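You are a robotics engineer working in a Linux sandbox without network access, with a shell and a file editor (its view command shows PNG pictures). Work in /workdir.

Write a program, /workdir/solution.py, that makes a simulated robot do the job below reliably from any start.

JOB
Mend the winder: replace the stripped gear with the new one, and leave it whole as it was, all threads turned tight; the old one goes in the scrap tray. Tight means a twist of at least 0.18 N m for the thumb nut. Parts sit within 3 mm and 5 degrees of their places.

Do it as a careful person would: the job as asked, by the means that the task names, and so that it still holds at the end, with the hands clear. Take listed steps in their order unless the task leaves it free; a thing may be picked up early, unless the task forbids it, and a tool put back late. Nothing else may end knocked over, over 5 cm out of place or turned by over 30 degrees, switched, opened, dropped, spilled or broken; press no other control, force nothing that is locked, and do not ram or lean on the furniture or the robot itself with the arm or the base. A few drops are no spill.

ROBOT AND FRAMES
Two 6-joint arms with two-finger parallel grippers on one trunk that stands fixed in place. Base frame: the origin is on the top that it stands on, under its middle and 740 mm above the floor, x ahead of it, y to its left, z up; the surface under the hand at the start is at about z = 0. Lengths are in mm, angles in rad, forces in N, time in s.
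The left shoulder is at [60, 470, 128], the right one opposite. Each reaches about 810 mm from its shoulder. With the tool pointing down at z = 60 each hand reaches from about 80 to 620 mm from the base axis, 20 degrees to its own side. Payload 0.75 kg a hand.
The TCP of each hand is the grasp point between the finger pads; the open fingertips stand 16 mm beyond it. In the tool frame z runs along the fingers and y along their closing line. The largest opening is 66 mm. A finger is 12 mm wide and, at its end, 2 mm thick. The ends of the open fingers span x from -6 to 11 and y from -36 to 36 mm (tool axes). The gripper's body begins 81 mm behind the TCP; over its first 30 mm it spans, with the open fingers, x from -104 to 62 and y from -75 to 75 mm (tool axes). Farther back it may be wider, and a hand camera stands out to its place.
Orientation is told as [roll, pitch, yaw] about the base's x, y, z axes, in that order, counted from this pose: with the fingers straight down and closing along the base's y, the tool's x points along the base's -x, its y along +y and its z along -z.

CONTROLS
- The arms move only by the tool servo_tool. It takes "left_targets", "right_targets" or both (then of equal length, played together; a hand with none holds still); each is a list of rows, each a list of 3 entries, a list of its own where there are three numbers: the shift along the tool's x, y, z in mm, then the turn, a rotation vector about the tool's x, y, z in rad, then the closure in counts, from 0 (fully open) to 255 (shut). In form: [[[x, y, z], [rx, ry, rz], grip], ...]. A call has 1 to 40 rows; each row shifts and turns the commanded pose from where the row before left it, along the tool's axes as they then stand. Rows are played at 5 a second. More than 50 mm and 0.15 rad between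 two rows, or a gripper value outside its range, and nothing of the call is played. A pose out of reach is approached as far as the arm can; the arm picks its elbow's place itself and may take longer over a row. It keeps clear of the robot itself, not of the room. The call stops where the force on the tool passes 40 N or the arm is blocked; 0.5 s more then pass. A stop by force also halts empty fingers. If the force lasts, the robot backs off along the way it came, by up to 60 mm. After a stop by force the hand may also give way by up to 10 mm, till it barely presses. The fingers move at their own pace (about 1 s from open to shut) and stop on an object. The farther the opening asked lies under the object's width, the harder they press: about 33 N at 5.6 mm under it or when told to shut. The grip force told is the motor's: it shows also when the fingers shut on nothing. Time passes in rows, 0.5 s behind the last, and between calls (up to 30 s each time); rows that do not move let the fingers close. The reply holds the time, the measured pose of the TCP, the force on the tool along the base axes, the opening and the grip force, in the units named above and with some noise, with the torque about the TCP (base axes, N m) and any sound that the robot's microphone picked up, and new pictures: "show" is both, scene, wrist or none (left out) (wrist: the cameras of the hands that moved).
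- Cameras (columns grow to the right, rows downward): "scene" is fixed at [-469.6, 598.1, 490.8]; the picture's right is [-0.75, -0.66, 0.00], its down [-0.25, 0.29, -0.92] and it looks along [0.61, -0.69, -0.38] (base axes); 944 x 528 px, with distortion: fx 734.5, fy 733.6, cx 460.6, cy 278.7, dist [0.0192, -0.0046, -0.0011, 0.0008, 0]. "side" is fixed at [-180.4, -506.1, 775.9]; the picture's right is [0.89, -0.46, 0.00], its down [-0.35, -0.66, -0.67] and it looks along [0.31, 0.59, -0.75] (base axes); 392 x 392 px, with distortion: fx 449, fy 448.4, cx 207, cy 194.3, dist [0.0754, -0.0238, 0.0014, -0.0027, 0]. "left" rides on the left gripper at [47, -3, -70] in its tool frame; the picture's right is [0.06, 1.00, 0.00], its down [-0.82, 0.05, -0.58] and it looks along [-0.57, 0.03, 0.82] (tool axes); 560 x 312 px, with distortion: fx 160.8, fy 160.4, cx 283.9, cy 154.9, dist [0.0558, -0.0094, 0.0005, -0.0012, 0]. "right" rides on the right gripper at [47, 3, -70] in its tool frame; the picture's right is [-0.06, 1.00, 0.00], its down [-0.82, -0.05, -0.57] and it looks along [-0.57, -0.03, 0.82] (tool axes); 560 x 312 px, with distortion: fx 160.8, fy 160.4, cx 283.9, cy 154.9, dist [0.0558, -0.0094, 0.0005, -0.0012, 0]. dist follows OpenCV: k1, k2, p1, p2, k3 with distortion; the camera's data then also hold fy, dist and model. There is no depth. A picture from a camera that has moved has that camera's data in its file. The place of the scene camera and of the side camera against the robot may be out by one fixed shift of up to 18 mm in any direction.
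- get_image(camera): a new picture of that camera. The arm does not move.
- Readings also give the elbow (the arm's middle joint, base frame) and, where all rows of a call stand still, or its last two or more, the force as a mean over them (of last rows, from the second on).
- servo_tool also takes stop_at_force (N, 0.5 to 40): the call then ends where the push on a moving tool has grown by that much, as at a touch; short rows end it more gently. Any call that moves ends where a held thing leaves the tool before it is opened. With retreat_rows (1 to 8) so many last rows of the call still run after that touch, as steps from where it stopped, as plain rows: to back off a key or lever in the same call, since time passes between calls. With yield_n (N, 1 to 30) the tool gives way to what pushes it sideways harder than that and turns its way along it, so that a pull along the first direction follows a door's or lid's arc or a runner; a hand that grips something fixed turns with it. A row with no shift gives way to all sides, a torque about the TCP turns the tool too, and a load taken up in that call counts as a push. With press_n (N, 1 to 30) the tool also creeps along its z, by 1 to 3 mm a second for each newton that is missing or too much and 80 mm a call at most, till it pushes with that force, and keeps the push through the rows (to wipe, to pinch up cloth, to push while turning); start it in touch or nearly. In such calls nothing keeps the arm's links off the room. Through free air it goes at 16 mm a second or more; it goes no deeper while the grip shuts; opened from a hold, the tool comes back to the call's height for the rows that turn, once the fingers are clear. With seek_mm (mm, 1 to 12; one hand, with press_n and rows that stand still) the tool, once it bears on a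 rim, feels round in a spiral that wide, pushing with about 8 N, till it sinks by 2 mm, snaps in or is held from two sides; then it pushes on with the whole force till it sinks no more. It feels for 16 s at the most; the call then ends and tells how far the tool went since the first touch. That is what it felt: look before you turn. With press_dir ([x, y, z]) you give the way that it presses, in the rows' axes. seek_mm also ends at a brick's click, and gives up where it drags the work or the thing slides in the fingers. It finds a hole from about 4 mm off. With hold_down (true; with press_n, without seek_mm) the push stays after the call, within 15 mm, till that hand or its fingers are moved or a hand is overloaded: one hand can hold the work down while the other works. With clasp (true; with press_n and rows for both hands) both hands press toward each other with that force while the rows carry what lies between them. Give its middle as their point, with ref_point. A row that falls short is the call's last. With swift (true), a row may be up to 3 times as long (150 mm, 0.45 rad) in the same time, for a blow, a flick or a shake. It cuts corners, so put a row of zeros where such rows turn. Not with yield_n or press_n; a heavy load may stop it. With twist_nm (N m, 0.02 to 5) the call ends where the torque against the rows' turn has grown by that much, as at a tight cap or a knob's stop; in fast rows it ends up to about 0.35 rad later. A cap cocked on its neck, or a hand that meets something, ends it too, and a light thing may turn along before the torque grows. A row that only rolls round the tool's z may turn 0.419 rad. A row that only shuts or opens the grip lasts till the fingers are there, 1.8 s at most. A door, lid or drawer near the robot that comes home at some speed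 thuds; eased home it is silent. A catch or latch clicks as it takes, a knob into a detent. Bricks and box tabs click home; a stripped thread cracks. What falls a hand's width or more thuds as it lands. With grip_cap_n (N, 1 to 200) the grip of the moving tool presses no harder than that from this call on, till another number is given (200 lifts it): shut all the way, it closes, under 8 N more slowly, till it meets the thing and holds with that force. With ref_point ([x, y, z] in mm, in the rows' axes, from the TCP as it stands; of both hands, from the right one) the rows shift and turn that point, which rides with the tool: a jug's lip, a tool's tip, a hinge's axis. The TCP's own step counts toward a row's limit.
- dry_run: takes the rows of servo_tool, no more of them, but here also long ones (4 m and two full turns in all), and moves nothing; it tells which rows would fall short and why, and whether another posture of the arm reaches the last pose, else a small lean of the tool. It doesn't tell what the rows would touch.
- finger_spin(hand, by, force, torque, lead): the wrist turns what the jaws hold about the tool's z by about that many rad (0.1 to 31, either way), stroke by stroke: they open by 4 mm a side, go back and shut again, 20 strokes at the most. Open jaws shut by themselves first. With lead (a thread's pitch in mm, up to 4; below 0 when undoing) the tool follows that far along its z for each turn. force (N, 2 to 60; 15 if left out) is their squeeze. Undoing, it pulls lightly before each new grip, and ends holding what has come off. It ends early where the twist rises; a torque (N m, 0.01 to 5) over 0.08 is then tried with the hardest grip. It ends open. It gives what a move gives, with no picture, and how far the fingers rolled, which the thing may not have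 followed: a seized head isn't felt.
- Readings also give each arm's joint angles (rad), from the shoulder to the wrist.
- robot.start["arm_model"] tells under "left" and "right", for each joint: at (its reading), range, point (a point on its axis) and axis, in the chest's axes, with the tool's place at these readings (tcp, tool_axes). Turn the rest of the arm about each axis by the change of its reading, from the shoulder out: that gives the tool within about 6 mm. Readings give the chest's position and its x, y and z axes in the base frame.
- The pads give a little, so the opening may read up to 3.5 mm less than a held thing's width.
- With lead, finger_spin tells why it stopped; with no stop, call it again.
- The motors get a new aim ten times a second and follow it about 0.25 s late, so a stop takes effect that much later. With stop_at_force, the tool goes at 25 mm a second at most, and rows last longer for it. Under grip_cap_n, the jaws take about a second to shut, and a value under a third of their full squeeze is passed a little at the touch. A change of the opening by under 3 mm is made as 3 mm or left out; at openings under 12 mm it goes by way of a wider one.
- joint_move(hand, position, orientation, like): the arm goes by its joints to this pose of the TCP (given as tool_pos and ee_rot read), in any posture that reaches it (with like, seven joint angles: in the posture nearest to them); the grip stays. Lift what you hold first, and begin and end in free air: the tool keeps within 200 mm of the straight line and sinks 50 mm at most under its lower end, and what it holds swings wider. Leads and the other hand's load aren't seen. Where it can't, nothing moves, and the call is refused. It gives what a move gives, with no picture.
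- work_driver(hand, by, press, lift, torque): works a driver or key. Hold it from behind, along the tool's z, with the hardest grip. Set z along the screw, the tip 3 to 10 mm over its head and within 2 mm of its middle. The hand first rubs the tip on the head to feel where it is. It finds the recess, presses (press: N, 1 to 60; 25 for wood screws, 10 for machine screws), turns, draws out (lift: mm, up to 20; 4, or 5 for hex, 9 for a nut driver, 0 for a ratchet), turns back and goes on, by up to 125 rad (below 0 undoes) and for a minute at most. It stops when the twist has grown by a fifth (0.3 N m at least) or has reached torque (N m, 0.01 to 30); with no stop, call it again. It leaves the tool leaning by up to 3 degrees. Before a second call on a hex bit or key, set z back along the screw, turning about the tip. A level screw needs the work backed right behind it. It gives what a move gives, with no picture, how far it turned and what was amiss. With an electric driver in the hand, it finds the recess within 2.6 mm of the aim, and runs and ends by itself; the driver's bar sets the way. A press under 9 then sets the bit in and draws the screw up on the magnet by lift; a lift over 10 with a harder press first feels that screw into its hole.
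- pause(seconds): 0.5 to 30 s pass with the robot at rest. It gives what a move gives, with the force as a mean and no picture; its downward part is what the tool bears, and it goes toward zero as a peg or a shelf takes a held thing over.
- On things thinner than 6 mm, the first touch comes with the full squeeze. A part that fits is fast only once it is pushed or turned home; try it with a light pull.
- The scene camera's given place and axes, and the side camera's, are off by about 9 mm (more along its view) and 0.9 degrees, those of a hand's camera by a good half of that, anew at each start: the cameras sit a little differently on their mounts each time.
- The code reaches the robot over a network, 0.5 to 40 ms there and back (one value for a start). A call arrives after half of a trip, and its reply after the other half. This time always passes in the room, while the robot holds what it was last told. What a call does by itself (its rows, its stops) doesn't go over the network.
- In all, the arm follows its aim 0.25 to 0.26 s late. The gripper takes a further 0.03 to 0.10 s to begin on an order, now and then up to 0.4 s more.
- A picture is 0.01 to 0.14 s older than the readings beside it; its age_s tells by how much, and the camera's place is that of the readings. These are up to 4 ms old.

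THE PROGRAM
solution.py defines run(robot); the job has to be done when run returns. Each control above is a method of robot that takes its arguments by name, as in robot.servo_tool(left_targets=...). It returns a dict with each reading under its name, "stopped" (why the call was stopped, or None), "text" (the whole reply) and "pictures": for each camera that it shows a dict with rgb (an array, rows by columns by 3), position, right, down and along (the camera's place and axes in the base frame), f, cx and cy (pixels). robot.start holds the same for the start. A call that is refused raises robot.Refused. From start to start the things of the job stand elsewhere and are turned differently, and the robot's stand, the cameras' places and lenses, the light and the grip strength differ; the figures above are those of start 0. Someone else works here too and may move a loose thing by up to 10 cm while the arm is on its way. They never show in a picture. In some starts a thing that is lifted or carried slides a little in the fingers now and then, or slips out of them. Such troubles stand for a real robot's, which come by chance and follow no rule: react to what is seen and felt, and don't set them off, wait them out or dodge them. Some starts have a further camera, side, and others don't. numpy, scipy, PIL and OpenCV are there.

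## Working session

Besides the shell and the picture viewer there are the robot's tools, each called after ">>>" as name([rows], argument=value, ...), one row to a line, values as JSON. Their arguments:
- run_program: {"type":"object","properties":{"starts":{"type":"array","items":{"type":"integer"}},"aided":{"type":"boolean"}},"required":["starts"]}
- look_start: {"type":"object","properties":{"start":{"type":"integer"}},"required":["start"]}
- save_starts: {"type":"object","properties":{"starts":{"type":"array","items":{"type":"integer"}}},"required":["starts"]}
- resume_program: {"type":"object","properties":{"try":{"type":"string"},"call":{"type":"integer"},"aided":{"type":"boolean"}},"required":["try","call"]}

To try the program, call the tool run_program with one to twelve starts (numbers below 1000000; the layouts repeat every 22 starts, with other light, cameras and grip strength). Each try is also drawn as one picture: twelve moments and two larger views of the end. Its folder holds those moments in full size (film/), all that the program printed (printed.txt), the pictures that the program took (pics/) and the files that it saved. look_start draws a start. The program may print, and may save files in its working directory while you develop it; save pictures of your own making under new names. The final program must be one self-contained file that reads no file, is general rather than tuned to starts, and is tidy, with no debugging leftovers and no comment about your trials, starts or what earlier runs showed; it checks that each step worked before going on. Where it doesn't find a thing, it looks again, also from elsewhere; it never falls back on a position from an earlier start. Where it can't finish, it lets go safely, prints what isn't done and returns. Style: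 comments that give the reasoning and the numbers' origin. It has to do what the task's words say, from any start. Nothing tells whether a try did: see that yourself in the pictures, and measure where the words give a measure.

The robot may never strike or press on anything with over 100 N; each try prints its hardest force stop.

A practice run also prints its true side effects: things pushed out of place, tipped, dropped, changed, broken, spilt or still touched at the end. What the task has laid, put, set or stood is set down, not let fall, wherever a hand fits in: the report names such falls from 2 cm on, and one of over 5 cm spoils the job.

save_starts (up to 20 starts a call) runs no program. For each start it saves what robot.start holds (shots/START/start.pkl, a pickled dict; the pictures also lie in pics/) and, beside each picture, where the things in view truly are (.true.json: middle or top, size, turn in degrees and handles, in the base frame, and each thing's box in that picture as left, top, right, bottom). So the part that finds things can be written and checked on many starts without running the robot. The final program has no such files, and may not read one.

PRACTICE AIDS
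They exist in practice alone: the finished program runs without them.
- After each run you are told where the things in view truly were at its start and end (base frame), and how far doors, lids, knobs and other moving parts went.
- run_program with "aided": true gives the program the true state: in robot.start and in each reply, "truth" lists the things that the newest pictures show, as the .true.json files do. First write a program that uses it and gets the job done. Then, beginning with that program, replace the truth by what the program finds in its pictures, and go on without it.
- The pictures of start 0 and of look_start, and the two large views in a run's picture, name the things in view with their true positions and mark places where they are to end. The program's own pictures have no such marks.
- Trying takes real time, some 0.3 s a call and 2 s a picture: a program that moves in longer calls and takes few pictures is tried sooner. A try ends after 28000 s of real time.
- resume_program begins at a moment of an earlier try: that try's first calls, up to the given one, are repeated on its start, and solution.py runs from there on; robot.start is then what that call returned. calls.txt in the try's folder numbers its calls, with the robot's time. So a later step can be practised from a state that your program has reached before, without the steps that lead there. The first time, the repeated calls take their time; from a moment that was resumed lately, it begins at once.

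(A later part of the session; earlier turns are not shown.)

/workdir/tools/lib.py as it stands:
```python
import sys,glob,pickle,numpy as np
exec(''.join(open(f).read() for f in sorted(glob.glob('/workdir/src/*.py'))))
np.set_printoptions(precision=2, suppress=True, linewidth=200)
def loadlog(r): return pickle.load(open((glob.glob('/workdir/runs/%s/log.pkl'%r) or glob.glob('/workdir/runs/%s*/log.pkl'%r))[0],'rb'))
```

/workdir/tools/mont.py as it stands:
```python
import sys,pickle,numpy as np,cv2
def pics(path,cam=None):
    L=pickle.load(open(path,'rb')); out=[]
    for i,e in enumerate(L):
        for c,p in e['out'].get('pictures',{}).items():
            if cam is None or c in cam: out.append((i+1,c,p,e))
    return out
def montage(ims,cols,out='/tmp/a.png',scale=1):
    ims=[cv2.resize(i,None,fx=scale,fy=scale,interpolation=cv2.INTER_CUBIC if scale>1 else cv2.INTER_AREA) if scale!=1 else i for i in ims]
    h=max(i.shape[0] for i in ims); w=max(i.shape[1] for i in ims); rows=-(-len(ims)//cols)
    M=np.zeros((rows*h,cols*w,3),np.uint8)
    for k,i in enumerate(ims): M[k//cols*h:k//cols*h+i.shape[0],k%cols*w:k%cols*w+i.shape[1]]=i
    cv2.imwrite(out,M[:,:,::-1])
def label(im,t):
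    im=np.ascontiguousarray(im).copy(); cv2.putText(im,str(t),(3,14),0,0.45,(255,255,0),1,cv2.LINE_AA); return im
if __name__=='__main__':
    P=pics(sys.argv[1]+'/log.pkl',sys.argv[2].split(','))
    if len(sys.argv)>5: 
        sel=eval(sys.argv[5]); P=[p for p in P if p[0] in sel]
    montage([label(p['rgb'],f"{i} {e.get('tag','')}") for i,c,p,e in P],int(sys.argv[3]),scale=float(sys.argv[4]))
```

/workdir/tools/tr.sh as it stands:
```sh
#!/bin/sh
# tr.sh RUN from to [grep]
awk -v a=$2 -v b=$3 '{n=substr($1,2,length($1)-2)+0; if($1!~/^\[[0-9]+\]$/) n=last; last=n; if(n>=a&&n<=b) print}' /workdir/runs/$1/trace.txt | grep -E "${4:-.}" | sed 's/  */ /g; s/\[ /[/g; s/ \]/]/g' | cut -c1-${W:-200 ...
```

>>> run_program(starts=[1,4,25,28,29,10,13,15,17,18,19,20], aided=true)

```text
start 1: the program ran to its end; ended at 667 s after 355 calls; force stops 0; side effects: none; picture: runs/022_start1/film.png
truly, at the start (base frame, mm): drive gear middle [285.0, 160.0, 47.0], turned -90.0 degrees; cone gear middle [285.0, 55.0, 44.0], turned -90.0 degrees; new gear middle [131.0, -38.0, 11.0], turned 25.0 degrees; gear cover middle [285.0, 115.0, 37.0], turned -90.0 degrees; thumb nut middle [285.0, 100.0, 65.0], turned -90.0 degrees; crank middle [285.0, 181.0, 88.0], turned -90.0 degrees; yarn cone middle [285.0, 55.0, 99.0], turned -90.0 degrees; winder scrap top [280.0, 390.0, 4.0], turned -90.0 degrees; scrap tray middle [280.0, 390.0, 11.0], turned -90.0 degrees; leaflet middle [546.0, 288.0, 133.0], turned -95.0 degrees; yarn cake middle [615.0, -405.0, 30.0], turned -180.0 degrees
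truly, at the end (base frame, mm): drive gear middle [285.0, 160.0, 47.0], turned -90.0 degrees; cone gear middle [285.0, 55.0, 44.0], turned -91.0 degrees; new gear middle [285.0, 100.0, 29.0], turned 108.0 degrees; gear cover middle [285.0, 115.0, 37.0], turned -90.0 degrees; thumb nut middle [285.0, 100.0, 65.0], turned -152.0 degrees; crank middle [285.0, 181.0, 88.0], turned -90.0 degrees; yarn cone middle [285.0, 55.0, 99.0], turned -90.0 degrees; stripped gear middle [285.0, 391.0, 15.0], turned -162.0 degrees; winder scrap top [280.0, 390.0, 4.0], turned -90.0 degrees; scrap tray middle [280.0, 390.0, 11.0], turned -90.0 degrees; leaflet middle [546.0, 288.0, 133.0], turned -95.0 degrees; yarn cake middle [615.0, -405.0, 30.0], turned -180.0 degrees
[18] While taking the yarn cone off: the hand does not get to its place.
[122] While putting the stripped gear in the tray: the stripped gear is not where it was.
[126] While putting the stripped gear in the tray: the stripped gear is not where it was.
[131] While putting the stripped gear in the tray: the stripped gear has moved.
[135] While putting the stripped gear in the tray: the stripped gear is not where it was.
[140] While putting the stripped gear in the tray: the stripped gear is not where it was.
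[145] While putting the stripped gear in the tray: the stripped gear is not where it was.
[167] While fitting the new gear: the new gear has moved.
[355] The winder is mended.

start 4: the program ran to its end; ended at 594 s after 337 calls; force stops 0; side effects: none; picture: runs/022_start4/film.png
truly, at the start (base frame, mm): drive gear middle [235.0, 260.0, 47.0], turned -90.0 degrees; cone gear middle [235.0, 155.0, 44.0], turned -90.0 degrees; new gear middle [287.0, -78.0, 11.0], turned -42.0 degrees; gear cover middle [235.0, 215.0, 37.0], turned -90.0 degrees; thumb nut middle [235.0, 200.0, 65.0], turned -90.0 degrees; crank middle [235.0, 281.0, 88.0], turned -90.0 degrees; yarn cone middle [235.0, 155.0, 99.0], turned -90.0 degrees; winder scrap top [230.0, 490.0, 4.0], turned -90.0 degrees; scrap tray middle [230.0, 490.0, 11.0], turned -90.0 degrees; leaflet middle [449.0, 177.0, 133.0], turned -94.0 degrees; yarn cake middle [600.0, -410.0, 30.0], turned -180.0 degrees; yarn cake middle [565.0, -305.0, 30.0], turned -180.0 degrees
truly, at the end (base frame, mm): drive gear middle [235.0, 260.0, 47.0], turned -90.0 degrees; cone gear middle [235.0, 155.0, 44.0], turned -89.0 degrees; gear cover middle [235.0, 214.0, 37.0], turned -90.0 degrees; thumb nut middle [235.0, 200.0, 65.0], turned -44.0 degrees; crank middle [235.0, 282.0, 88.0], turned -90.0 degrees; yarn cone middle [235.0, 155.0, 99.0], turned -90.0 degrees; stripped gear middle [230.0, 491.0, 15.0], turned -126.0 degrees; winder scrap top [230.0, 490.0, 4.0], turned -90.0 degrees; scrap tray middle [230.0, 490.0, 11.0], turned -90.0 degrees; leaflet middle [449.0, 177.0, 133.0], turned -94.0 degrees
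[337] The winder is mended.

start 25: the program ran to its end; ended at 566 s after 328 calls; force stops 0; side effects: none; picture: runs/022_start25/film.png
truly, at the start (base frame, mm): drive gear middle [235.0, 160.0, 47.0], turned -90.0 degrees; cone gear middle [235.0, 55.0, 44.0], turned -90.0 degrees; new gear middle [130.0, -173.0, 11.0], turned 71.0 degrees; gear cover middle [235.0, 115.0, 37.0], turned -90.0 degrees; thumb nut middle [235.0, 100.0, 65.0], turned -90.0 degrees; crank middle [235.0, 181.0, 88.0], turned -90.0 degrees; yarn cone middle [235.0, 55.0, 99.0], turned -90.0 degrees; winder scrap top [230.0, 390.0, 4.0], turned -90.0 degrees; leaflet middle [422.0, 244.0, 133.0], turned -88.0 degrees; scrap tray middle [230.0, 390.0, 11.0], turned -90.0 degrees; yarn cake middle [565.0, -405.0, 30.0], turned -180.0 degrees; yarn cake middle [600.0, -510.0, 30.0], turned -180.0 degrees
truly, at the end (base frame, mm): drive gear middle [235.0, 160.0, 47.0], turned -90.0 degrees; cone gear middle [235.0, 55.0, 44.0], turned -90.0 degrees; new gear middle [235.0, 100.0, 29.0], turned 72.0 degrees; gear cover middle [235.0, 114.0, 37.0], turned -90.0 degrees; thumb nut middle [235.0, 100.0, 65.0], turned 101.0 degrees; crank middle [235.0, 182.0, 88.0], turned -91.0 degrees; yarn cone middle [235.0, 55.0, 99.0], turned -90.0 degrees; stripped gear middle [233.0, 391.0, 15.0], turned -161.0 degrees; winder scrap top [230.0, 390.0, 4.0], turned -90.0 degrees; scrap tray middle [230.0, 390.0, 11.0], turned -90.0 degrees; leaflet middle [422.0, 244.0, 133.0], turned -88.0 degrees; yarn cake middle [565.0, -405.0, 30.0], turned -180.0 degrees; yarn cake middle [600.0, -510.0, 30.0], turned -180.0 degrees
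[328] The winder is mended.

start 28: the program ran to its end; ended at 605 s after 363 calls; force stops 0; side effects: none; picture: runs/022_start28/film.png
truly, at the start (base frame, mm): drive gear middle [235.0, 210.0, 47.0], turned -90.0 degrees; cone gear middle [235.0, 105.0, 44.0], turned -90.0 degrees; new gear middle [194.0, -73.0, 11.0], turned -177.0 degrees; gear cover middle [235.0, 165.0, 37.0], turned -90.0 degrees; thumb nut middle [235.0, 150.0, 65.0], turned -90.0 degrees; crank middle [235.0, 231.0, 88.0], turned -90.0 degrees; yarn cone middle [235.0, 105.0, 99.0], turned -90.0 degrees; winder scrap top [230.0, 440.0, 4.0], turned -90.0 degrees; leaflet middle [531.0, 248.0, 133.0], turned -83.0 degrees; scrap tray middle [230.0, 440.0, 11.0], turned -90.0 degrees; yarn cake middle [565.0, -355.0, 30.0], turned -180.0 degrees; yarn cake middle [600.0, -460.0, 30.0], turned -180.0 degrees
truly, at the end (base frame, mm): drive gear middle [235.0, 210.0, 47.0], turned -90.0 degrees; cone gear middle [235.0, 105.0, 44.0], turned -90.0 degrees; new gear middle [235.0, 150.0, 29.0], turned -107.0 degrees; gear cover middle [235.0, 165.0, 37.0], turned -90.0 degrees; thumb nut middle [235.0, 150.0, 65.0], turned -74.0 degrees; crank middle [235.0, 231.0, 88.0], turned -90.0 degrees; yarn cone middle [235.0, 105.0, 99.0], turned -90.0 degrees; stripped gear middle [232.0, 441.0, 15.0], turned -143.0 degrees; winder scrap top [230.0, 440.0, 4.0], turned -90.0 degrees; scrap tray middle [230.0, 440.0, 11.0], turned -90.0 degrees; leaflet middle [531.0, 248.0, 133.0], turned -83.0 degrees; yarn cake middle [565.0, -355.0, 30.0], turned -180.0 degrees; yarn cake middle [600.0, -460.0, 30.0], turned -180.0 degrees
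[219] While screwing the thumb nut tight: the thumb nut has not caught the thread.
[225] While screwing the thumb nut tight: the thumb nut slipped out of the fingers.
[363] The winder is mended.

start 29: the program ran to its end; ended at 587 s after 347 calls; force stops 0; side effects: none; picture: runs/022_start29/film.png
truly, at the start (base frame, mm): drive gear middle [285.0, 260.0, 47.0], turned -90.0 degrees; cone gear middle [285.0, 155.0, 44.0], turned -90.0 degrees; new gear middle [294.0, -12.0, 11.0], turned -66.0 degrees; gear cover middle [285.0, 215.0, 37.0], turned -90.0 degrees; thumb nut middle [285.0, 200.0, 65.0], turned -90.0 degrees; crank middle [285.0, 281.0, 88.0], turned -90.0 degrees; yarn cone middle [285.0, 155.0, 99.0], turned -90.0 degrees; winder scrap top [280.0, 490.0, 4.0], turned -90.0 degrees; scrap tray middle [280.0, 490.0, 11.0], turned -90.0 degrees; leaflet middle [573.0, 222.0, 133.0], turned -79.0 degrees
truly, at the end (base frame, mm): drive gear middle [285.0, 260.0, 47.0], turned -91.0 degrees; cone gear middle [285.0, 155.0, 44.0], turned -90.0 degrees; new gear middle [285.0, 200.0, 29.0], turned 18.0 degrees; gear cover middle [286.0, 214.0, 37.0], turned -90.0 degrees; thumb nut middle [285.0, 200.0, 65.0], turned -63.0 degrees; crank middle [285.0, 281.0, 88.0], turned -90.0 degrees; yarn cone middle [285.0, 155.0, 99.0], turned -91.0 degrees; stripped gear middle [285.0, 489.0, 15.0], turned -161.0 degrees; winder scrap top [280.0, 490.0, 4.0], turned -90.0 degrees; scrap tray middle [280.0, 490.0, 11.0], turned -90.0 degrees; leaflet middle [573.0, 222.0, 133.0], turned -79.0 degrees; yarn cake middle [615.0, -305.0, 30.0], turned -180.0 degrees; yarn cake middle [650.0, -410.0, 30.0], turned -180.0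 degrees
[301] While fitting the yarn cone: the yarn cone has moved.
[347] The winder is mended.

start 10: the program ran to its end; ended at 540 s after 325 calls; force stops 0; side effects: none; picture: runs/022_start10/film.png
truly, at the start (base frame, mm): drive gear middle [235.0, 160.0, 47.0], turned -90.0 degrees; cone gear middle [235.0, 55.0, 44.0], turned -90.0 degrees; new gear middle [83.0, 199.0, 11.0], turned 103.0 degrees; gear cover middle [235.0, 115.0, 37.0], turned -90.0 degrees; thumb nut middle [235.0, 100.0, 65.0], turned -90.0 degrees; crank middle [235.0, 181.0, 88.0], turned -90.0 degrees; yarn cone middle [235.0, 55.0, 99.0], turned -90.0 degrees; winder scrap top [230.0, 390.0, 4.0], turned -90.0 degrees; leaflet middle [417.0, 214.0, 133.0], turned -90.0 degrees; scrap tray middle [230.0, 390.0, 11.0], turned -90.0 degrees; yarn cake middle [565.0, -405.0, 30.0], turned -180.0 degrees; yarn cake middle [600.0, -510.0, 30.0], turned -180.0 degrees
truly, at the end (base frame, mm): drive gear middle [235.0, 160.0, 47.0], turned -90.0 degrees; cone gear middle [235.0, 55.0, 44.0], turned -90.0 degrees; new gear middle [235.0, 100.0, 29.0], turned -179.0 degrees; gear cover middle [235.0, 114.0, 37.0], turned -90.0 degrees; thumb nut middle [235.0, 100.0, 65.0], turned -66.0 degrees; crank middle [234.0, 181.0, 88.0], turned -90.0 degrees; yarn cone middle [235.0, 55.0, 99.0], turned -90.0 degrees; stripped gear middle [231.0, 392.0, 15.0], turned -160.0 degrees; winder scrap top [230.0, 390.0, 4.0], turned -90.0 degrees; scrap tray middle [230.0, 390.0, 11.0], turned -90.0 degrees; leaflet middle [417.0, 214.0, 133.0], turned -90.0 degrees; yarn cake middle [565.0, -405.0, 30.0], turned -180.0 degrees; yarn cake middle [600.0, -510.0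, 30.0], turned -180.0 degrees
[325] The winder is mended.

start 13: the program ran to its end; ended at 295 s after 141 calls; force stops 0; side effects: none; picture: runs/022_start13/film.png
truly, at the start (base frame, mm): drive gear middle [135.0, 60.0, 47.0], turned -90.0 degrees; cone gear middle [135.0, -45.0, 44.0], turned -90.0 degrees; new gear middle [239.0, -108.0, 11.0], turned -31.0 degrees; gear cover middle [135.0, 15.0, 37.0], turned -90.0 degrees; thumb nut middle [135.0, 0.0, 65.0], turned -90.0 degrees; crank middle [135.0, 81.0, 88.0], turned -90.0 degrees; yarn cone middle [135.0, -45.0, 99.0], turned -90.0 degrees; winder scrap top [130.0, 290.0, 4.0], turned -90.0 degrees; leaflet middle [344.0, 176.0, 133.0], turned -95.0 degrees; scrap tray middle [130.0, 290.0, 11.0], turned -90.0 degrees; yarn cake middle [500.0, -400.0, 30.0], turned 180.0 degrees
truly, at the end (base frame, mm): drive gear middle [135.0, 60.0, 47.0], turned -90.0 degrees; cone gear middle [135.0, -45.0, 44.0], turned -90.0 degrees; new gear middle [239.0, -108.0, 11.0], turned -31.0 degrees; gear cover middle [-6.0, 180.0, 21.0], turned -90.0 degrees; thumb nut middle [196.0, 172.0, 6.0], turned -99.0 degrees; crank middle [108.0, 176.0, 20.0], turned 0.0 degrees; yarn cone middle [12.0, -124.0, 41.0], turned -90.0 degrees; stripped gear middle [130.0, 288.0, 15.0], turned -15.0 degrees; winder scrap top [130.0, 290.0, 4.0], turned -90.0 degrees; scrap tray middle [130.0, 290.0, 11.0], turned -90.0 degrees; yarn cake middle [465.0, -505.0, 30.0], turned 180.0 degrees; yarn cake middle [500.0, -400.0, 30.0], turned 180.0 degrees; yarn cake middle [500.0, -610.0, 30.0], turned 180.0 degrees; leaflet middle [344.0, 176.0, 133.0], turned -95.0 degrees
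[120] While putting the stripped gear in the tray: the stripped gear is not where it was.
[123] While putting the stripped gear in the tray: the hand does not get to its place.
[126] While putting the stripped gear in the tray: the hand does not get to its place.
[129] While putting the stripped gear in the tray: the hand does not get to its place.
[132] While putting the stripped gear in the tray: the hand does not get to its place.
[135] While putting the stripped gear in the tray: the hand does not get to its place.
[138] While putting the stripped gear in the tray: the hand does not get to its place.
[141] While giving up: the hand does not get to its place.
[141] Stopped, as it went wrong too often. Not done: putting the stripped gear in the tray; fitting the new gear; fitting the cover; screwing the thumb nut tight; fitting the crank; fitting the yarn cone; taking the hands away.

start 15: the program ran to its end; ended at 585 s after 298 calls; force stops 0; side effects: none; picture: runs/022_start15/film.png
truly, at the start (base frame, mm): drive gear middle [285.0, 210.0, 47.0], turned -90.0 degrees; cone gear middle [285.0, 105.0, 44.0], turned -90.0 degrees; new gear middle [125.0, 14.0, 11.0], turned -83.0 degrees; gear cover middle [285.0, 165.0, 37.0], turned -90.0 degrees; thumb nut middle [285.0, 150.0, 65.0], turned -90.0 degrees; crank middle [285.0, 231.0, 88.0], turned -90.0 degrees; yarn cone middle [285.0, 105.0, 99.0], turned -90.0 degrees; winder scrap top [280.0, 440.0, 4.0], turned -90.0 degrees; scrap tray middle [280.0, 440.0, 11.0], turned -90.0 degrees; leaflet middle [508.0, 288.0, 133.0], turned -83.0 degrees; yarn cake middle [615.0, -355.0, 30.0], turned -180.0 degrees
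truly, at the end (base frame, mm): drive gear middle [285.0, 210.0, 47.0], turned -90.0 degrees; cone gear middle [285.0, 105.0, 44.0], turned -87.0 degrees; new gear middle [285.0, 150.0, 29.0], turned 17.0 degrees; gear cover middle [285.0, 164.0, 37.0], turned -90.0 degrees; thumb nut middle [204.0, 320.0, 6.0], turned -154.0 degrees; crank middle [311.0, 330.0, 20.0], turned 180.0 degrees; yarn cone middle [263.0, -40.0, 41.0], turned -90.0 degrees; stripped gear middle [286.0, 441.0, 15.0], turned -160.0 degrees; winder scrap top [280.0, 440.0, 4.0], turned -90.0 degrees; scrap tray middle [280.0, 440.0, 11.0], turned -90.0 degrees; leaflet middle [508.0, 288.0, 133.0], turned -83.0 degrees; yarn cake middle [615.0, -355.0, 30.0], turned -180.0 degrees
[197] While screwing the thumb nut tight: the thumb nut slipped out of the fingers.
[220] While screwing the thumb nut tight: the thumb nut has not caught the thread.
[234] While screwing the thumb nut tight: the thumb nut has not caught the thread.
[244] While screwing the thumb nut tight: the thumb nut has not caught the thread.
[259] While screwing the thumb nut tight: the thumb nut has not caught the thread.
[271] While screwing the thumb nut tight: the thumb nut has not caught the thread.
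[286] While screwing the thumb nut tight: the thumb nut has not caught the thread.
[298] Stopped, as it went wrong too often. Not done: screwing the thumb nut tight; fitting the crank; fitting the yarn cone; taking the hands away.

start 17: the program ran to its end; ended at 584 s after 322 calls; force stops 0; side effects: none; picture: runs/022_start17/film.png
truly, at the start (base frame, mm): drive gear middle [235.0, 210.0, 47.0], turned -90.0 degrees; cone gear middle [235.0, 105.0, 44.0], turned -90.0 degrees; new gear middle [117.0, 39.0, 11.0], turned 57.0 degrees; gear cover middle [235.0, 165.0, 37.0], turned -90.0 degrees; thumb nut middle [235.0, 150.0, 65.0], turned -90.0 degrees; crank middle [235.0, 231.0, 88.0], turned -90.0 degrees; yarn cone middle [235.0, 105.0, 99.0], turned -90.0 degrees; winder scrap top [230.0, 440.0, 4.0], turned -90.0 degrees; scrap tray middle [230.0, 440.0, 11.0], turned -90.0 degrees; leaflet middle [467.0, 170.0, 133.0], turned -110.0 degrees; yarn cake middle [565.0, -355.0, 30.0], turned -180.0 degrees; yarn cake middle [600.0, -460.0, 30.0], turned -180.0 degrees
truly, at the end (base frame, mm): drive gear middle [235.0, 210.0, 47.0], turned -90.0 degrees; cone gear middle [235.0, 105.0, 44.0], turned -90.0 degrees; new gear middle [235.0, 150.0, 29.0], turned 144.0 degrees; gear cover middle [235.0, 165.0, 37.0], turned -90.0 degrees; thumb nut middle [235.0, 150.0, 65.0], turned -59.0 degrees; crank middle [235.0, 232.0, 88.0], turned -90.0 degrees; yarn cone middle [235.0, 105.0, 99.0], turned -90.0 degrees; stripped gear middle [232.0, 443.0, 15.0], turned -142.0 degrees; winder scrap top [230.0, 440.0, 4.0], turned -90.0 degrees; scrap tray middle [230.0, 440.0, 11.0], turned -90.0 degrees; leaflet middle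 [467.0, 170.0, 133.0], turned -110.0 degrees; yarn cake middle [565.0, -355.0, 30.0], turned -180.0 degrees; yarn cake middle [600.0, -460.0, 30.0], turned -180.0 degrees
[322] The winder is mended.

start 18: the program ran to its end; ended at 618 s after 324 calls; force stops 0; side effects: none; picture: runs/022_start18/film.png
truly, at the start (base frame, mm): drive gear middle [235.0, 160.0, 47.0], turned -90.0 degrees; new gear middle [143.0, -187.0, 11.0], turned -100.0 degrees; gear cover middle [235.0, 115.0, 37.0], turned -90.0 degrees; thumb nut middle [235.0, 100.0, 65.0], turned -90.0 degrees; crank middle [235.0, 181.0, 88.0], turned -90.0 degrees; yarn cone middle [235.0, 55.0, 99.0], turned -90.0 degrees; winder scrap top [230.0, 390.0, 4.0], turned -90.0 degrees; scrap tray middle [230.0, 390.0, 11.0], turned -90.0 degrees; leaflet middle [483.0, 199.0, 133.0], turned -103.0 degrees; yarn cake middle [565.0, -405.0, 30.0], turned -180.0 degrees; yarn cake middle [600.0, -510.0, 30.0], turned -180.0 degrees
truly, at the end (base frame, mm): drive gear middle [235.0, 160.0, 47.0], turned -90.0 degrees; new gear middle [235.0, 100.0, 29.0], turned -109.0 degrees; gear cover middle [235.0, 115.0, 37.0], turned -89.0 degrees; thumb nut middle [235.0, 100.0, 65.0], turned -50.0 degrees; crank middle [235.0, 181.0, 88.0], turned -90.0 degrees; yarn cone middle [235.0, 55.0, 99.0], turned -90.0 degrees; stripped gear middle [231.0, 390.0, 15.0], turned -161.0 degrees; winder scrap top [230.0, 390.0, 4.0], turned -90.0 degrees; scrap tray middle [230.0, 390.0, 11.0], turned -90.0 degrees; yarn cake middle [565.0, -405.0, 30.0], turned -180.0 degrees; leaflet middle [483.0, 199.0, 133.0], turned -103.0 degrees; yarn cake middle [600.0, -510.0, 30.0],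 turned -180.0 degrees; yarn cake middle [600.0, -300.0, 30.0], turned -180.0 degrees
[111] While taking the cover off: the cover slipped out of the fingers.
[324] The winder is mended.

start 19: the program ran to its end; ended at 353 s after 157 calls; force stops 0; side effects: none; picture: runs/022_start19/film.png
truly, at the start (base frame, mm): drive gear middle [285.0, 210.0, 47.0], turned -90.0 degrees; cone gear middle [285.0, 105.0, 44.0], turned -90.0 degrees; new gear middle [234.0, -78.0, 11.0], turned -16.0 degrees; gear cover middle [285.0, 165.0, 37.0], turned -90.0 degrees; thumb nut middle [285.0, 150.0, 65.0], turned -90.0 degrees; crank middle [285.0, 231.0, 88.0], turned -90.0 degrees; yarn cone middle [285.0, 105.0, 99.0], turned -90.0 degrees; winder scrap top [280.0, 440.0, 4.0], turned -90.0 degrees; scrap tray middle [280.0, 440.0, 11.0], turned -90.0 degrees; leaflet middle [509.0, 368.0, 133.0], turned -104.0 degrees; yarn cake middle [615.0, -355.0, 30.0], turned -180.0 degrees
truly, at the end (base frame, mm): drive gear middle [285.0, 210.0, 47.0], turned -90.0 degrees; cone gear middle [285.0, 105.0, 44.0], turned -90.0 degrees; new gear middle [234.0, -78.0, 11.0], turned -16.0 degrees; gear cover middle [144.0, 164.0, 21.0], turned -90.0 degrees; thumb nut middle [286.0, 327.0, 6.0], turned -154.0 degrees; crank middle [202.0, 331.0, 20.0], turned -91.0 degrees; yarn cone middle [403.0, 96.0, 41.0], turned -162.0 degrees; stripped gear middle [286.0, 441.0, 15.0], turned -160.0 degrees; winder scrap top [280.0, 440.0, 4.0], turned -90.0 degrees; scrap tray middle [280.0, 440.0, 11.0], turned -90.0 degrees; leaflet middle [509.0, 368.0, 133.0], turned -104.0 degrees
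[126] While putting the stripped gear in the tray: the stripped gear is not where it was.
[130] While putting the stripped gear in the tray: the stripped gear is not where it was.
[134] While putting the stripped gear in the tray: the stripped gear is not where it was.
[138] While putting the stripped gear in the tray: the stripped gear is not where it was.
[144] While putting the stripped gear in the tray: the stripped gear is not where it was.
[149] While putting the stripped gear in the tray: the stripped gear is not where it was.
[154] While putting the stripped gear in the tray: the stripped gear is not where it was.
[157] Stopped, as it went wrong too often. Not done: putting the stripped gear in the tray; fitting the new gear; fitting the cover; screwing the thumb nut tight; fitting the crank; fitting the yarn cone; taking the hands away.

start 20: the program ran to its end; ended at 565 s after 305 calls; force stops 0; side effects: none; picture: runs/022_start20/film.png
truly, at the start (base frame, mm): drive gear middle [235.0, 260.0, 47.0], turned -90.0 degrees; cone gear middle [235.0, 155.0, 44.0], turned -90.0 degrees; new gear middle [143.0, -25.0, 11.0], turned -3.0 degrees; gear cover middle [235.0, 215.0, 37.0], turned -90.0 degrees; thumb nut middle [235.0, 200.0, 65.0], turned -90.0 degrees; crank middle [235.0, 281.0, 88.0], turned -90.0 degrees; yarn cone middle [235.0, 155.0, 99.0], turned -90.0 degrees; winder scrap top [230.0, 490.0, 4.0], turned -90.0 degrees; leaflet middle [447.0, 227.0, 133.0], turned -96.0 degrees; scrap tray middle [230.0, 490.0, 11.0], turned -90.0 degrees; yarn cake middle [600.0, -410.0, 30.0], turned -180.0 degrees; yarn cake middle [565.0, -305.0, 30.0], turned -180.0 degrees
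truly, at the end (base frame, mm): drive gear middle [235.0, 260.0, 47.0], turned -90.0 degrees; cone gear middle [235.0, 155.0, 44.0], turned -90.0 degrees; new gear middle [235.0, 200.0, 29.0], turned 72.0 degrees; gear cover middle [235.0, 214.0, 37.0], turned -90.0 degrees; thumb nut middle [235.0, 200.0, 65.0], turned -51.0 degrees; crank middle [235.0, 282.0, 88.0], turned -90.0 degrees; yarn cone middle [235.0, 155.0, 99.0], turned -90.0 degrees; stripped gear middle [229.0, 493.0, 15.0], turned -125.0 degrees; winder scrap top [230.0, 490.0, 4.0], turned -90.0 degrees; scrap tray middle [230.0, 490.0, 11.0], turned -90.0 degrees; leaflet middle [447.0, 227.0, 133.0], turned -96.0 degrees; yarn cake middle [600.0, -410.0, 30.0], turned -180.0 degrees; yarn cake middle [565.0, -305.0, 30.0], turned -180.0 degrees
[305] The winder is mended.
```

```bash
cd /workdir; W=210 tools/tr.sh 022_start19 118 131 'fix|track|find|PRINT|grasp|settle'; echo; W=210 tools/tr.sh 022_start1 120 136 'track|find|PRINT';  cd tools; python3 show.py 022_start19 "range(122,131)" 2 2.2 130,0,430,200
```

```text
[118] fix l True 0.91/59 hand [2.5 291.6 108.3] yaw 0.01 moved [0.2 -0.2 0.2] 0.1deg
[118] grasp stripped gear 0.72 in hand [2.8 0. 27.5] lean [-2.2 0.] w 19.8 load [-0.7 290.2 80.9] yaw -70.8 tilt 4.2 | TRUE [0. 290. 92.] yaw -71 tilt 3 z [79.0, 104.0]
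[118] track scrap tray True 0.80/69 [-0.5 290.9 2.9] yaw 0.3 tilt 3.3 | TRUE [-5. 290. 11.] yaw 0 tilt 0 z [0.0, 22.0]
[119] fix l True 0.91/30 hand [3.8 293.8 53.3] yaw -0.00 moved [-0. 0. -0.] 0.0deg
[119] grasp stripped gear 0.70 in hand [2.6 0. 26.8] lean [-0.3 -0.] w 19.8 load [1.8 292.4 26.5] yaw -71.4 tilt 3.3 | TRUE [2. 293. 37.] yaw -71 tilt 3 z [24.0, 49.0]
[126] fix l True 0.97/46 hand [5.3 294.3 89.8] yaw -0.01 moved [-0. 0.2 -0.1] 0.0deg
[126] find stripped gear [('0.86', [0.0, 291.0, 7.0], 0)]
[126] track stripped gear False 0.48/47 0.43/48 [-6.6 290.7 5.] yaw -71.7 tilt 3.4 | TRUE [1. 291. 15.] yaw -70 tilt 0 z [4.0, 26.0]
[126] PRINT While putting the stripped gear in the tray: the stripped gear is not where it was.
[128] fix l True 0.92/148 hand [3.3 293.6 143.9] yaw -0.01 moved [-0.2 0.3 0.3] 0.0deg
[129] fix l True 0.87/202 hand [-15.4 288. 179.4] yaw -0.02 moved [-0.2 0. 0.2] 0.0deg
[129] find stripped gear [('0.86', [0.0, 290.0, 7.0], 0)]
[129] track stripped gear True 0.75/48 [-0.6 291.3 6.5] yaw 0.1 tilt 0.0 | TRUE [1. 291. 15.] yaw -70 tilt 0 z [4.0, 26.0]
[130] fix l True 0.94/43 hand [1.2 290.3 87.5] yaw 0.00 moved [0.1 -0.2 0.] 0.0deg
[130] find stripped gear [('0.86', [-0.0, 291.0, 7.0], 0)]
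[130] track stripped gear False 0.42/47 0.40/48 [-7.2 291.4 5.9] yaw 0.1 tilt 0.1 | TRUE [1. 291. 15.] yaw -70 tilt 0 z [4.0, 26.0]
[130] PRINT While putting the stripped gear in the tray: the stripped gear is not where it was.

[122] find stripped gear [('0.86', [1.0, 291.0, 5.0], 0)]
[122] track stripped gear False 0.47/47 0.43/48 [-3.9 286.5 4.3] yaw -71.8 tilt 1.9 | TRUE [1. 290. 15.] yaw -70 tilt 0 z [4.0, 26.0]
[122] PRINT While putting the stripped gear in the tray: the stripped gear is not where it was.
[125] find stripped gear [('0.89', [1.0, 289.0, 5.0], 0), ('0.39', [-32.0, 110.0, 16.0], 0)]
[125] track stripped gear True 0.86/47 [0.1 291.1 4.8] yaw 0.2 tilt 0.2 | TRUE [1. 290. 15.] yaw -70 tilt 0 z [4.0, 26.0]
[126] find stripped gear [('0.87', [-0.0, 291.0, 5.0], 0)]
[126] track stripped gear False 0.49/47 0.49/48 [-0.2 284.1 5.1] yaw 6.2 tilt 0.1 | TRUE [1. 290. 15.] yaw -70 tilt 0 z [4.0, 26.0]
[126] PRINT While putting the stripped gear in the tray: the stripped gear is not where it was.
[129] find stripped gear [('0.92', [-0.0, 290.0, 5.0], 0)]
[129] track stripped gear True 0.82/48 [0.1 291.3 4.9] yaw 0.1 tilt 0.1 | TRUE [1. 290. 15.] yaw -70 tilt 0 z [4.0, 26.0]
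[130] find stripped gear [('0.86', [-0.0, 289.0, 5.0], 0)]
[130] track stripped gear True 0.56/47 0.43/48 [5.1 296.6 4.5] yaw 6.2 tilt 0.3 | TRUE [1. 290. 15.] yaw -70 tilt 0 z [4.0, 26.0]
[131] find stripped gear [('0.84', [-0.0, 290.0, 5.0], 0)]
[131] track stripped gear True 0.43/47 0.50/48 [4.8 289.2 5.1] yaw 11.8 tilt 0.1 | TRUE [1. 290. 15.] yaw -70 tilt 0 z [4.0, 26.0]
[131] PRINT While putting the stripped gear in the tray: the stripped gear has moved.
[134] find stripped gear [('0.86', [1.0, 291.0, 5.0], 0)]
[134] track stripped gear True 0.46/48 0.65/49 [0.1 291.2 4.9] yaw 18.0 tilt 0.1 | TRUE [1. 290. 15.] yaw -70 tilt 0 z [4.0, 26.0]
[135] find stripped gear [('0.87', [1.0, 292.0, 5.0], 0)]
[135] track stripped gear False 0.43/48 0.41/48 [0.7 298.2 4.9] yaw 18.0 tilt 0.2 | TRUE [1. 290. 15.] yaw -70 tilt 0 z [4.0, 26.0]
[135] PRINT While putting the stripped gear in the tray: the stripped gear is not where it was.
```

View /tmp/a.png

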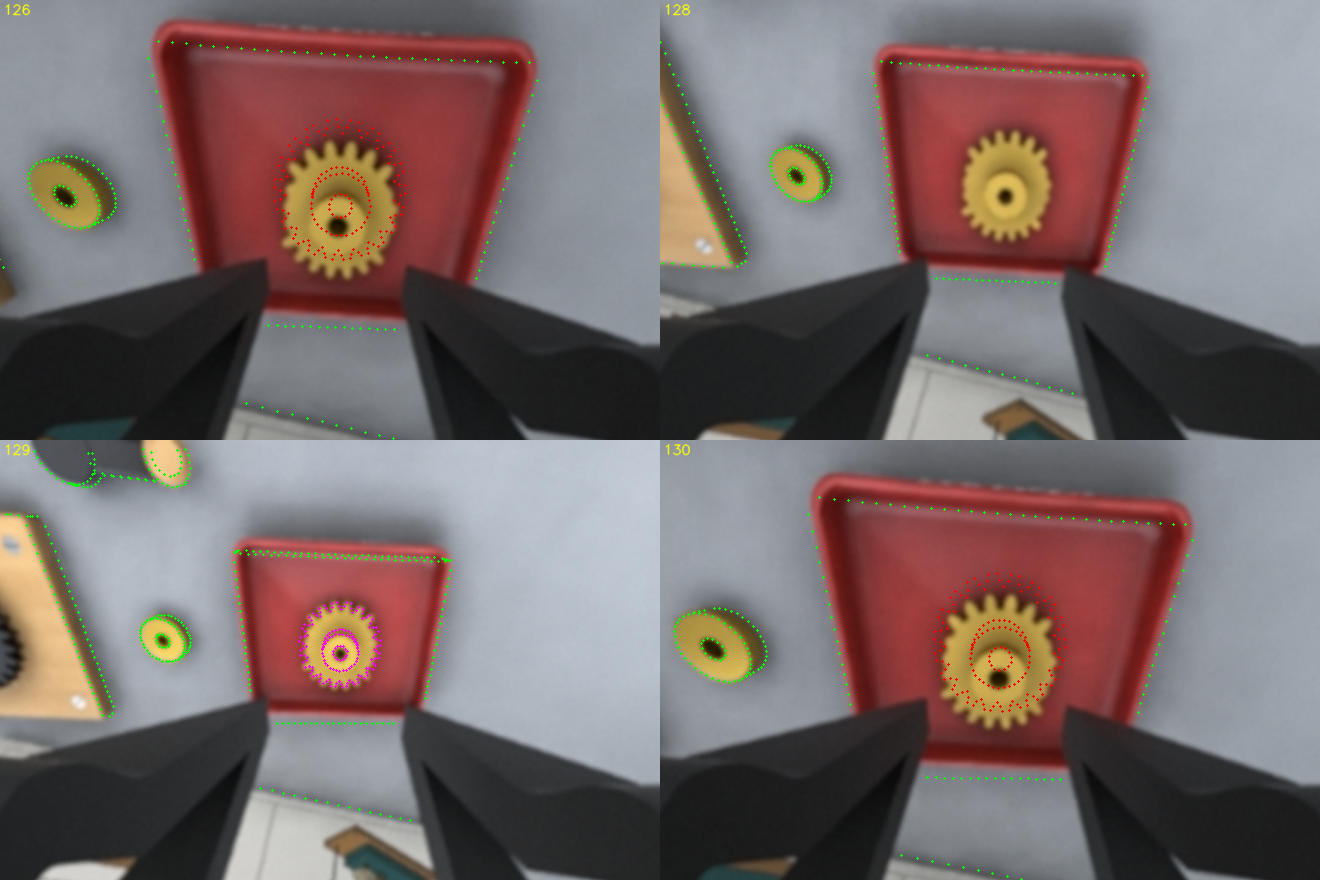

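```bash
cd /workdir; W=230 tools/tr.sh 022_start13 119 127; echo;  W=230 tools/tr.sh 022_start1 15 20; echo; W=200 tools/tr.sh 022_start15 190 245 'grasp|settle|dip|touch|roll|PRINT|track|seek|>'
```

```text
[119] fingers 38 gf 0.1 hand [-5.3 288.1 31.9] yaw -0.58 w 37.8 F [3.5 -9.6 -1.8] Tz -0.01
[120] move 1 miss [-1. -0.8 2.5] hand [-7.8 289.6 89.4] yaw -0.58 w 37.8 F [-0.6 -0.7 -9.8] Tz 0.05
[120] fix l False 0.00/0 hand [-7.8 289.6 89.4] yaw -0.58 moved [-0. 0. 0.] 0.0deg
[120] find stripped gear [('0.88', [-7.0, 288.0, 5.0], 0)]
[120] track stripped gear False 0.48/47 0.42/48 [-7.4 294.1 3.6] yaw 71.7 tilt 2.7 | TRUE [-5. 288. 15.] yaw 75 tilt 0 z [4.0, 26.0]
[120] PRINT While putting the stripped gear in the tray: the stripped gear is not where it was.
[121] sync hand [-7.7 289.4 89.7] yaw -0.58 w 37.8 F [0.6 -1.7 3.5] Tz 0.00
[122] move 1 miss [-0.7 0.9 -0.4] hand [-8.4 290.3 144.3] yaw -0.58 w 37.8 F [1.2 -2.3 -9.4] Tz 0.07
[122] fix l True 1.00/27 hand [-8. 290.6 143.5] yaw -0.58 moved [0.4 0.3 -0.8] 0.2deg
[123] move 3 miss [92.4 -182.2 106.5] hand [-72.3 458.3 286.5] yaw -0.31 w 37.8 F [-1.4 -3.2 5.] Tz -0.05
[123] PRINT While putting the stripped gear in the tray: the hand does not get to its place.
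[124] sync hand [-72.1 459. 286.4] yaw -0.31 w 37.8 F [-0.5 -1.9 4.9] Tz -0.03
[125] move 1 miss [-0. 0. -0.9] hand [-72.1 459. 286.5] yaw -0.31 w 37.8 F [-0.2 0.1 -7.2] Tz 0.06
[125] fix l True 0.81/64 hand [-72.6 458.5 286.7] yaw -0.31 moved [-0.5 -0.5 0.2] 0.3deg
[126] move 2 miss [92.1 -182. 106.6] hand [-72.6 458.4 286.6] yaw -0.31 w 37.8 F [-1.3 -3. 9.] Tz 0.03
[126] PRINT While putting the stripped gear in the tray: the hand does not get to its place.
[127] sync hand [-72.6 458.4 286.4] yaw -0.31 w 37.8 F [-0.7 -0.9 6.7] Tz 0.01

[15] move 1 miss [0.1 0.4 -0.9] hand [2.1 -44.6 127.1] yaw -0.00 w 52.0 F [1.2 -3.2 5.5] Tz 0.03
[15] fix l True 0.83/571 hand [2.2 -44.7 127.3] yaw -0.00 moved [0. -0.1 0.2] 0.0deg
[15] settle 0.7 hand [2.2 -44.7 127.3] yaw -0.00 w 52.0 F [1.2 -3.2 5.5] Tz 0.03
[16] fingers 0 gf 33.2 hand [2.2 -44.5 126.] yaw -0.00 w 31.0 F [1.8 -2.9 8.5] Tz 0.01
[17] > heard: pop
[17] move 1 miss [-0. 0.2 -4.9] hand [2.1 -44.8 149.1] yaw -0.00 w 31.0 F [-0.6 1.6 -8.9] Tz -0.02 load [-0.5 -44.1 81.2]
[17] fix l True 0.85/397 hand [2.3 -44.6 149.3] yaw -0.00 moved [0.1 0.2 0.2] 0.1deg
[17] grasp yarn cone 0.81 in hand [1.8 -0.4 67.8] lean [0.5 0.6] w 31.0 load [0.1 -44.3 81.5] yaw -0.0 tilt 0.2 | TRUE [0. -44. 122.] yaw 0 tilt 0 z [81.0, 163.0]
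[17] spot cover [-146.2 1.9 0.] yaw -0.0 tilt 0.0
[17] spot yarn cone [113.1 -61.3 0.] yaw -0.0 tilt 0.0
[18] move 3 miss [0.3 2.3 -17.1] hand [115.7 -59.3 68.6] yaw -0.00 w 31.0 F [15.6 -20.5 6.6] Tz 0.00 load [112.4 -57.6 0.9]
[18] PRINT While taking the yarn cone off: the hand does not get to its place.
[19] sync hand [115.7 -59.3 68.6] yaw -0.00 w 31.0 F [-2.3 2.8 7.4] Tz 0.00 load [112.4 -57.6 0.9]
[20] move 1 miss [0.6 -0.4 4.] hand [116.4 -59.7 82.7] yaw -0.00 w 31.0 F [-8.7 11.3 -6.1] Tz 0.02 load [113.1 -58. 14.9]
[20] fix l True 0.91/79 hand [116.3 -59.7 82.5] yaw -0.00 moved [-0. -0. -0.2] 0.0deg
[20] grasp yarn cone 0.80 in hand [1.7 -0.5 67.9] lean [0.5 0.7] w 31.0 load [113.1 -58.1 14.7] yaw 0.2 tilt 1.4 | TRUE [114. -59. 55.] yaw 0 tilt 2 z [13.0, 96.0]
[20] spot cover [-146.2 1.9 0.] yaw -0.0 tilt 0.0
[20] spot yarn cone [113.1 -61.3 0.] yaw -0.0 tilt 0.0

[190] grasp thumb nut 0.94 in hand [0.3 0.1 17.7] lean [-1.6 -0.1] w 25.9 load [-0.8 0.6 83.6] yaw -50.0 tilt 0.5 | TRUE [0. 0. 90.] yaw 31 tilt 3 z [83.0, 97.0]
[191] grasp thumb nut 0.93 in hand [0.2 0. 18.] lean [-1.5 -0.] w 25.9 load [0.2 0.3 70.6] yaw -49.6 tilt 0.4 | TRUE [1. -1. 77.] yaw 32 tilt 3 z [71.0, 84.0]
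[192] settle 0.9 hand [0.5 -0.8 88.7] yaw 1.74 w 25.9 F [3.4 -4.1 -2.9] Tz -0.05 load [0.4 -0.6 70.7]
[193] dip 5.7 hand [0.2 -0.4 84.4] yaw 1.74 w 22.4 F [-4.5 6.5 4.9] Tz -0.05 load [-0. -0.1 66.4]
[196] touch 8.4 hand [0.7 -2.7 83.8] yaw 1.74 w 21.1 F [0.4 -2.5 16.7] Tz 0.01 load [0.6 -2.5 65.8]
[197] > stopped in row 6 (left hand): the held thing left the tool; the commanded pose is now the measured one
[197] PRINT While screwing the thumb nut tight: the thumb nut slipped out of the fingers.
[201] track thumb nut True 0.98/56 [95. 24.4 -0.5] yaw 0.1 tilt 0.1 
[202] track thumb nut True 0.92/76 [94.5 24.1 -1.1] yaw 0.1 tilt 0.4 
[203] track thumb nut True 0.94/76 [94.6 24.1 -1.] yaw 0.1 tilt 0.8 
[203] settle 0.4 hand [94.3 23.9 37.] yaw -2.35 w 40.0 F [2.4 -2. 5.3] Tz -0.01
[204] track thumb nut True 0.90/76 [94.4 23.8 -1.] yaw 0.1 tilt 0.8 
[207] settle 0.7 hand [93.9 23.8 17.8] yaw -2.35 w 40.0 F [1.8 -3.1 -4.9] Tz 0.05
[209] grasp thumb nut 0.92 in hand [0.4 0.1 18.6] lean [-0.6 -0.1] w 25.6 load [96.4 22.8 13.1] yaw 0.0 tilt 1.6 | TRUE [96. 23. 20.] yaw 160 tilt 180 z [14.0, 26.0]
[211] grasp thumb nut 0.93 in hand [0.6 0. 18.3] lean [-1.7 0.] w 25.6 load [0.2 -0.1 88.3] yaw -125.3 tilt 1.1 | TRUE [1. -1. 95.] yaw 38 tilt 178 z [88.0, 101.0]
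[212] grasp thumb nut 0.94 in hand [0.8 0.1 18.2] lean [-2.2 0.1] w 25.6 load [-0.6 -0.2 74.9] yaw -125.2 tilt 0.9 | TRUE [0. -1. 81.] yaw 38 tilt 178 z [75.0, 88.0]
[215] settle 0.5 hand [0.7 -0.4 90.2] yaw 1.75 w 25.6 F [1.2 -2.3 -1.8] Tz 0.03 load [0.7 -0.7 72.]
[216] dip 7.0 hand [0.5 0. 84.7] yaw 1.75 w 25.3 F [-5.8 7.4 0.2] Tz -0.01 load [0.4 -0.1 66.5]
[218] touch 8.5 hand [0.6 -0.1 84.4] yaw 1.75 w 25.3 F [-3.8 3.3 12.1] Tz 0.01 load [0.5 -0.3 66.2]
[219] roll -5.51 True hand [-0. -0.4 77.4] yaw 2.53 w 25.0 F [-2.7 1.7 4.1] Tz 0.00 load [0.3 -0.1 59.2]
[220] PRINT While screwing the thumb nut tight: the thumb nut has not caught the thread.
[222] grasp thumb nut 0.95 in hand [-0.4 0. 17.8] lean [3.6 0.] w 25.0 load [-0.5 -0.3 84.6] yaw -80.0 tilt 5.3 | TRUE [1. -1. 91.] yaw 89 tilt 174 z [83.0, 99.0]
[224] grasp thumb nut 1.00 in hand [-0.4 0.1 18.3] lean [1.3 0.1] w 25.0 load [0.5 -2. 84.9] yaw -125.1 tilt 2.6 | TRUE [1. -3. 92.] yaw 44 tilt 179 z [86.0, 98.0]
[225] grasp thumb nut 0.96 in hand [-0.5 0. 18.3] lean [2. 0.1] w 25.0 load [0.8 -2.6 71.5] yaw -125.0 tilt 0.4 | TRUE [1. -4. 78.] yaw 44 tilt 177 z [71.0, 85.0]
[230] settle 0.9 hand [0.4 -0.3 90.7] yaw 1.75 w 25.0 F [6. -8.4 -4.2] Tz -0.01 load [0.7 -0.6 72.3]
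[231] dip 7.3 hand [0.4 -0. 84.5] yaw 1.75 w 25.0 F [-1.3 3.8 4.5] Tz 0.00 load [0.6 -0. 66.1]
[232] touch 8.1 hand [0.4 -0. 84.5] yaw 1.75 w 25.0 F [1.1 1. 12.] Tz 0.01 load [0.6 -0. 66.1]
[233] roll -5.50 True hand [-1.7 -3.4 84.7] yaw 2.54 w 24.6 F [-3.6 2. 8.3] Tz 0.07 load [-1.9 -3.8 66.4]
[234] PRINT While screwing the thumb nut tight: the thumb nut has not caught the thread.
[236] grasp thumb nut 0.97 in hand [-0.3 0. 17.9] lean [1.3 0.1] w 24.6 load [-0.8 -4. 85.3] yaw -79.5 tilt 0.9 | TRUE [0. -4. 92.] yaw 91 tilt 178 z [86.0, 99.0]
[238] grasp thumb nut 0.90 in hand [-0.1 0. 17.4] lean [0.8 0.1] w 24.6 load [-1.1 1.1 86.4] yaw -125.3 tilt 0.5 | TRUE [-1. 1. 93.] yaw 45 tilt 178 z [86.0, 99.0]
[239] grasp thumb nut 0.94 in hand [-0.1 0. 17.6] lean [0.6 0.1] w 24.6 load [-0.1 0.4 73.1] yaw -125.3 tilt 0.5 | TRUE [0. 0. 80.] yaw 45 tilt 178 z [73.0, 86.0]
[240] settle 0.7 hand [0.4 -0.2 89.8] yaw 1.75 w 24.6 F [0.2 0.1 3.7] Tz -0.01 load [0.4 -0.5 72.2]
[241] dip 7.2 hand [0.5 0. 84.4] yaw 1.75 w 24.6 F [-1.1 1.6 3.] Tz 0.02 load [0.4 -0.1 66.8]
[242] touch 8.8 hand [0.4 0.1 83.7] yaw 1.75 w 24.6 F [0.4 -1.4 11.3] Tz -0.03 load [0.2 0. 66.1]
[243] roll -5.49 True hand [0.2 0.1 79.5] yaw 2.55 w 24.6 F [2.5 -3.4 4.] Tz -0.01 load [-0.1 0.1 61.9]
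[244] PRINT While screwing the thumb nut tight: the thumb nut has not caught the thread.
```

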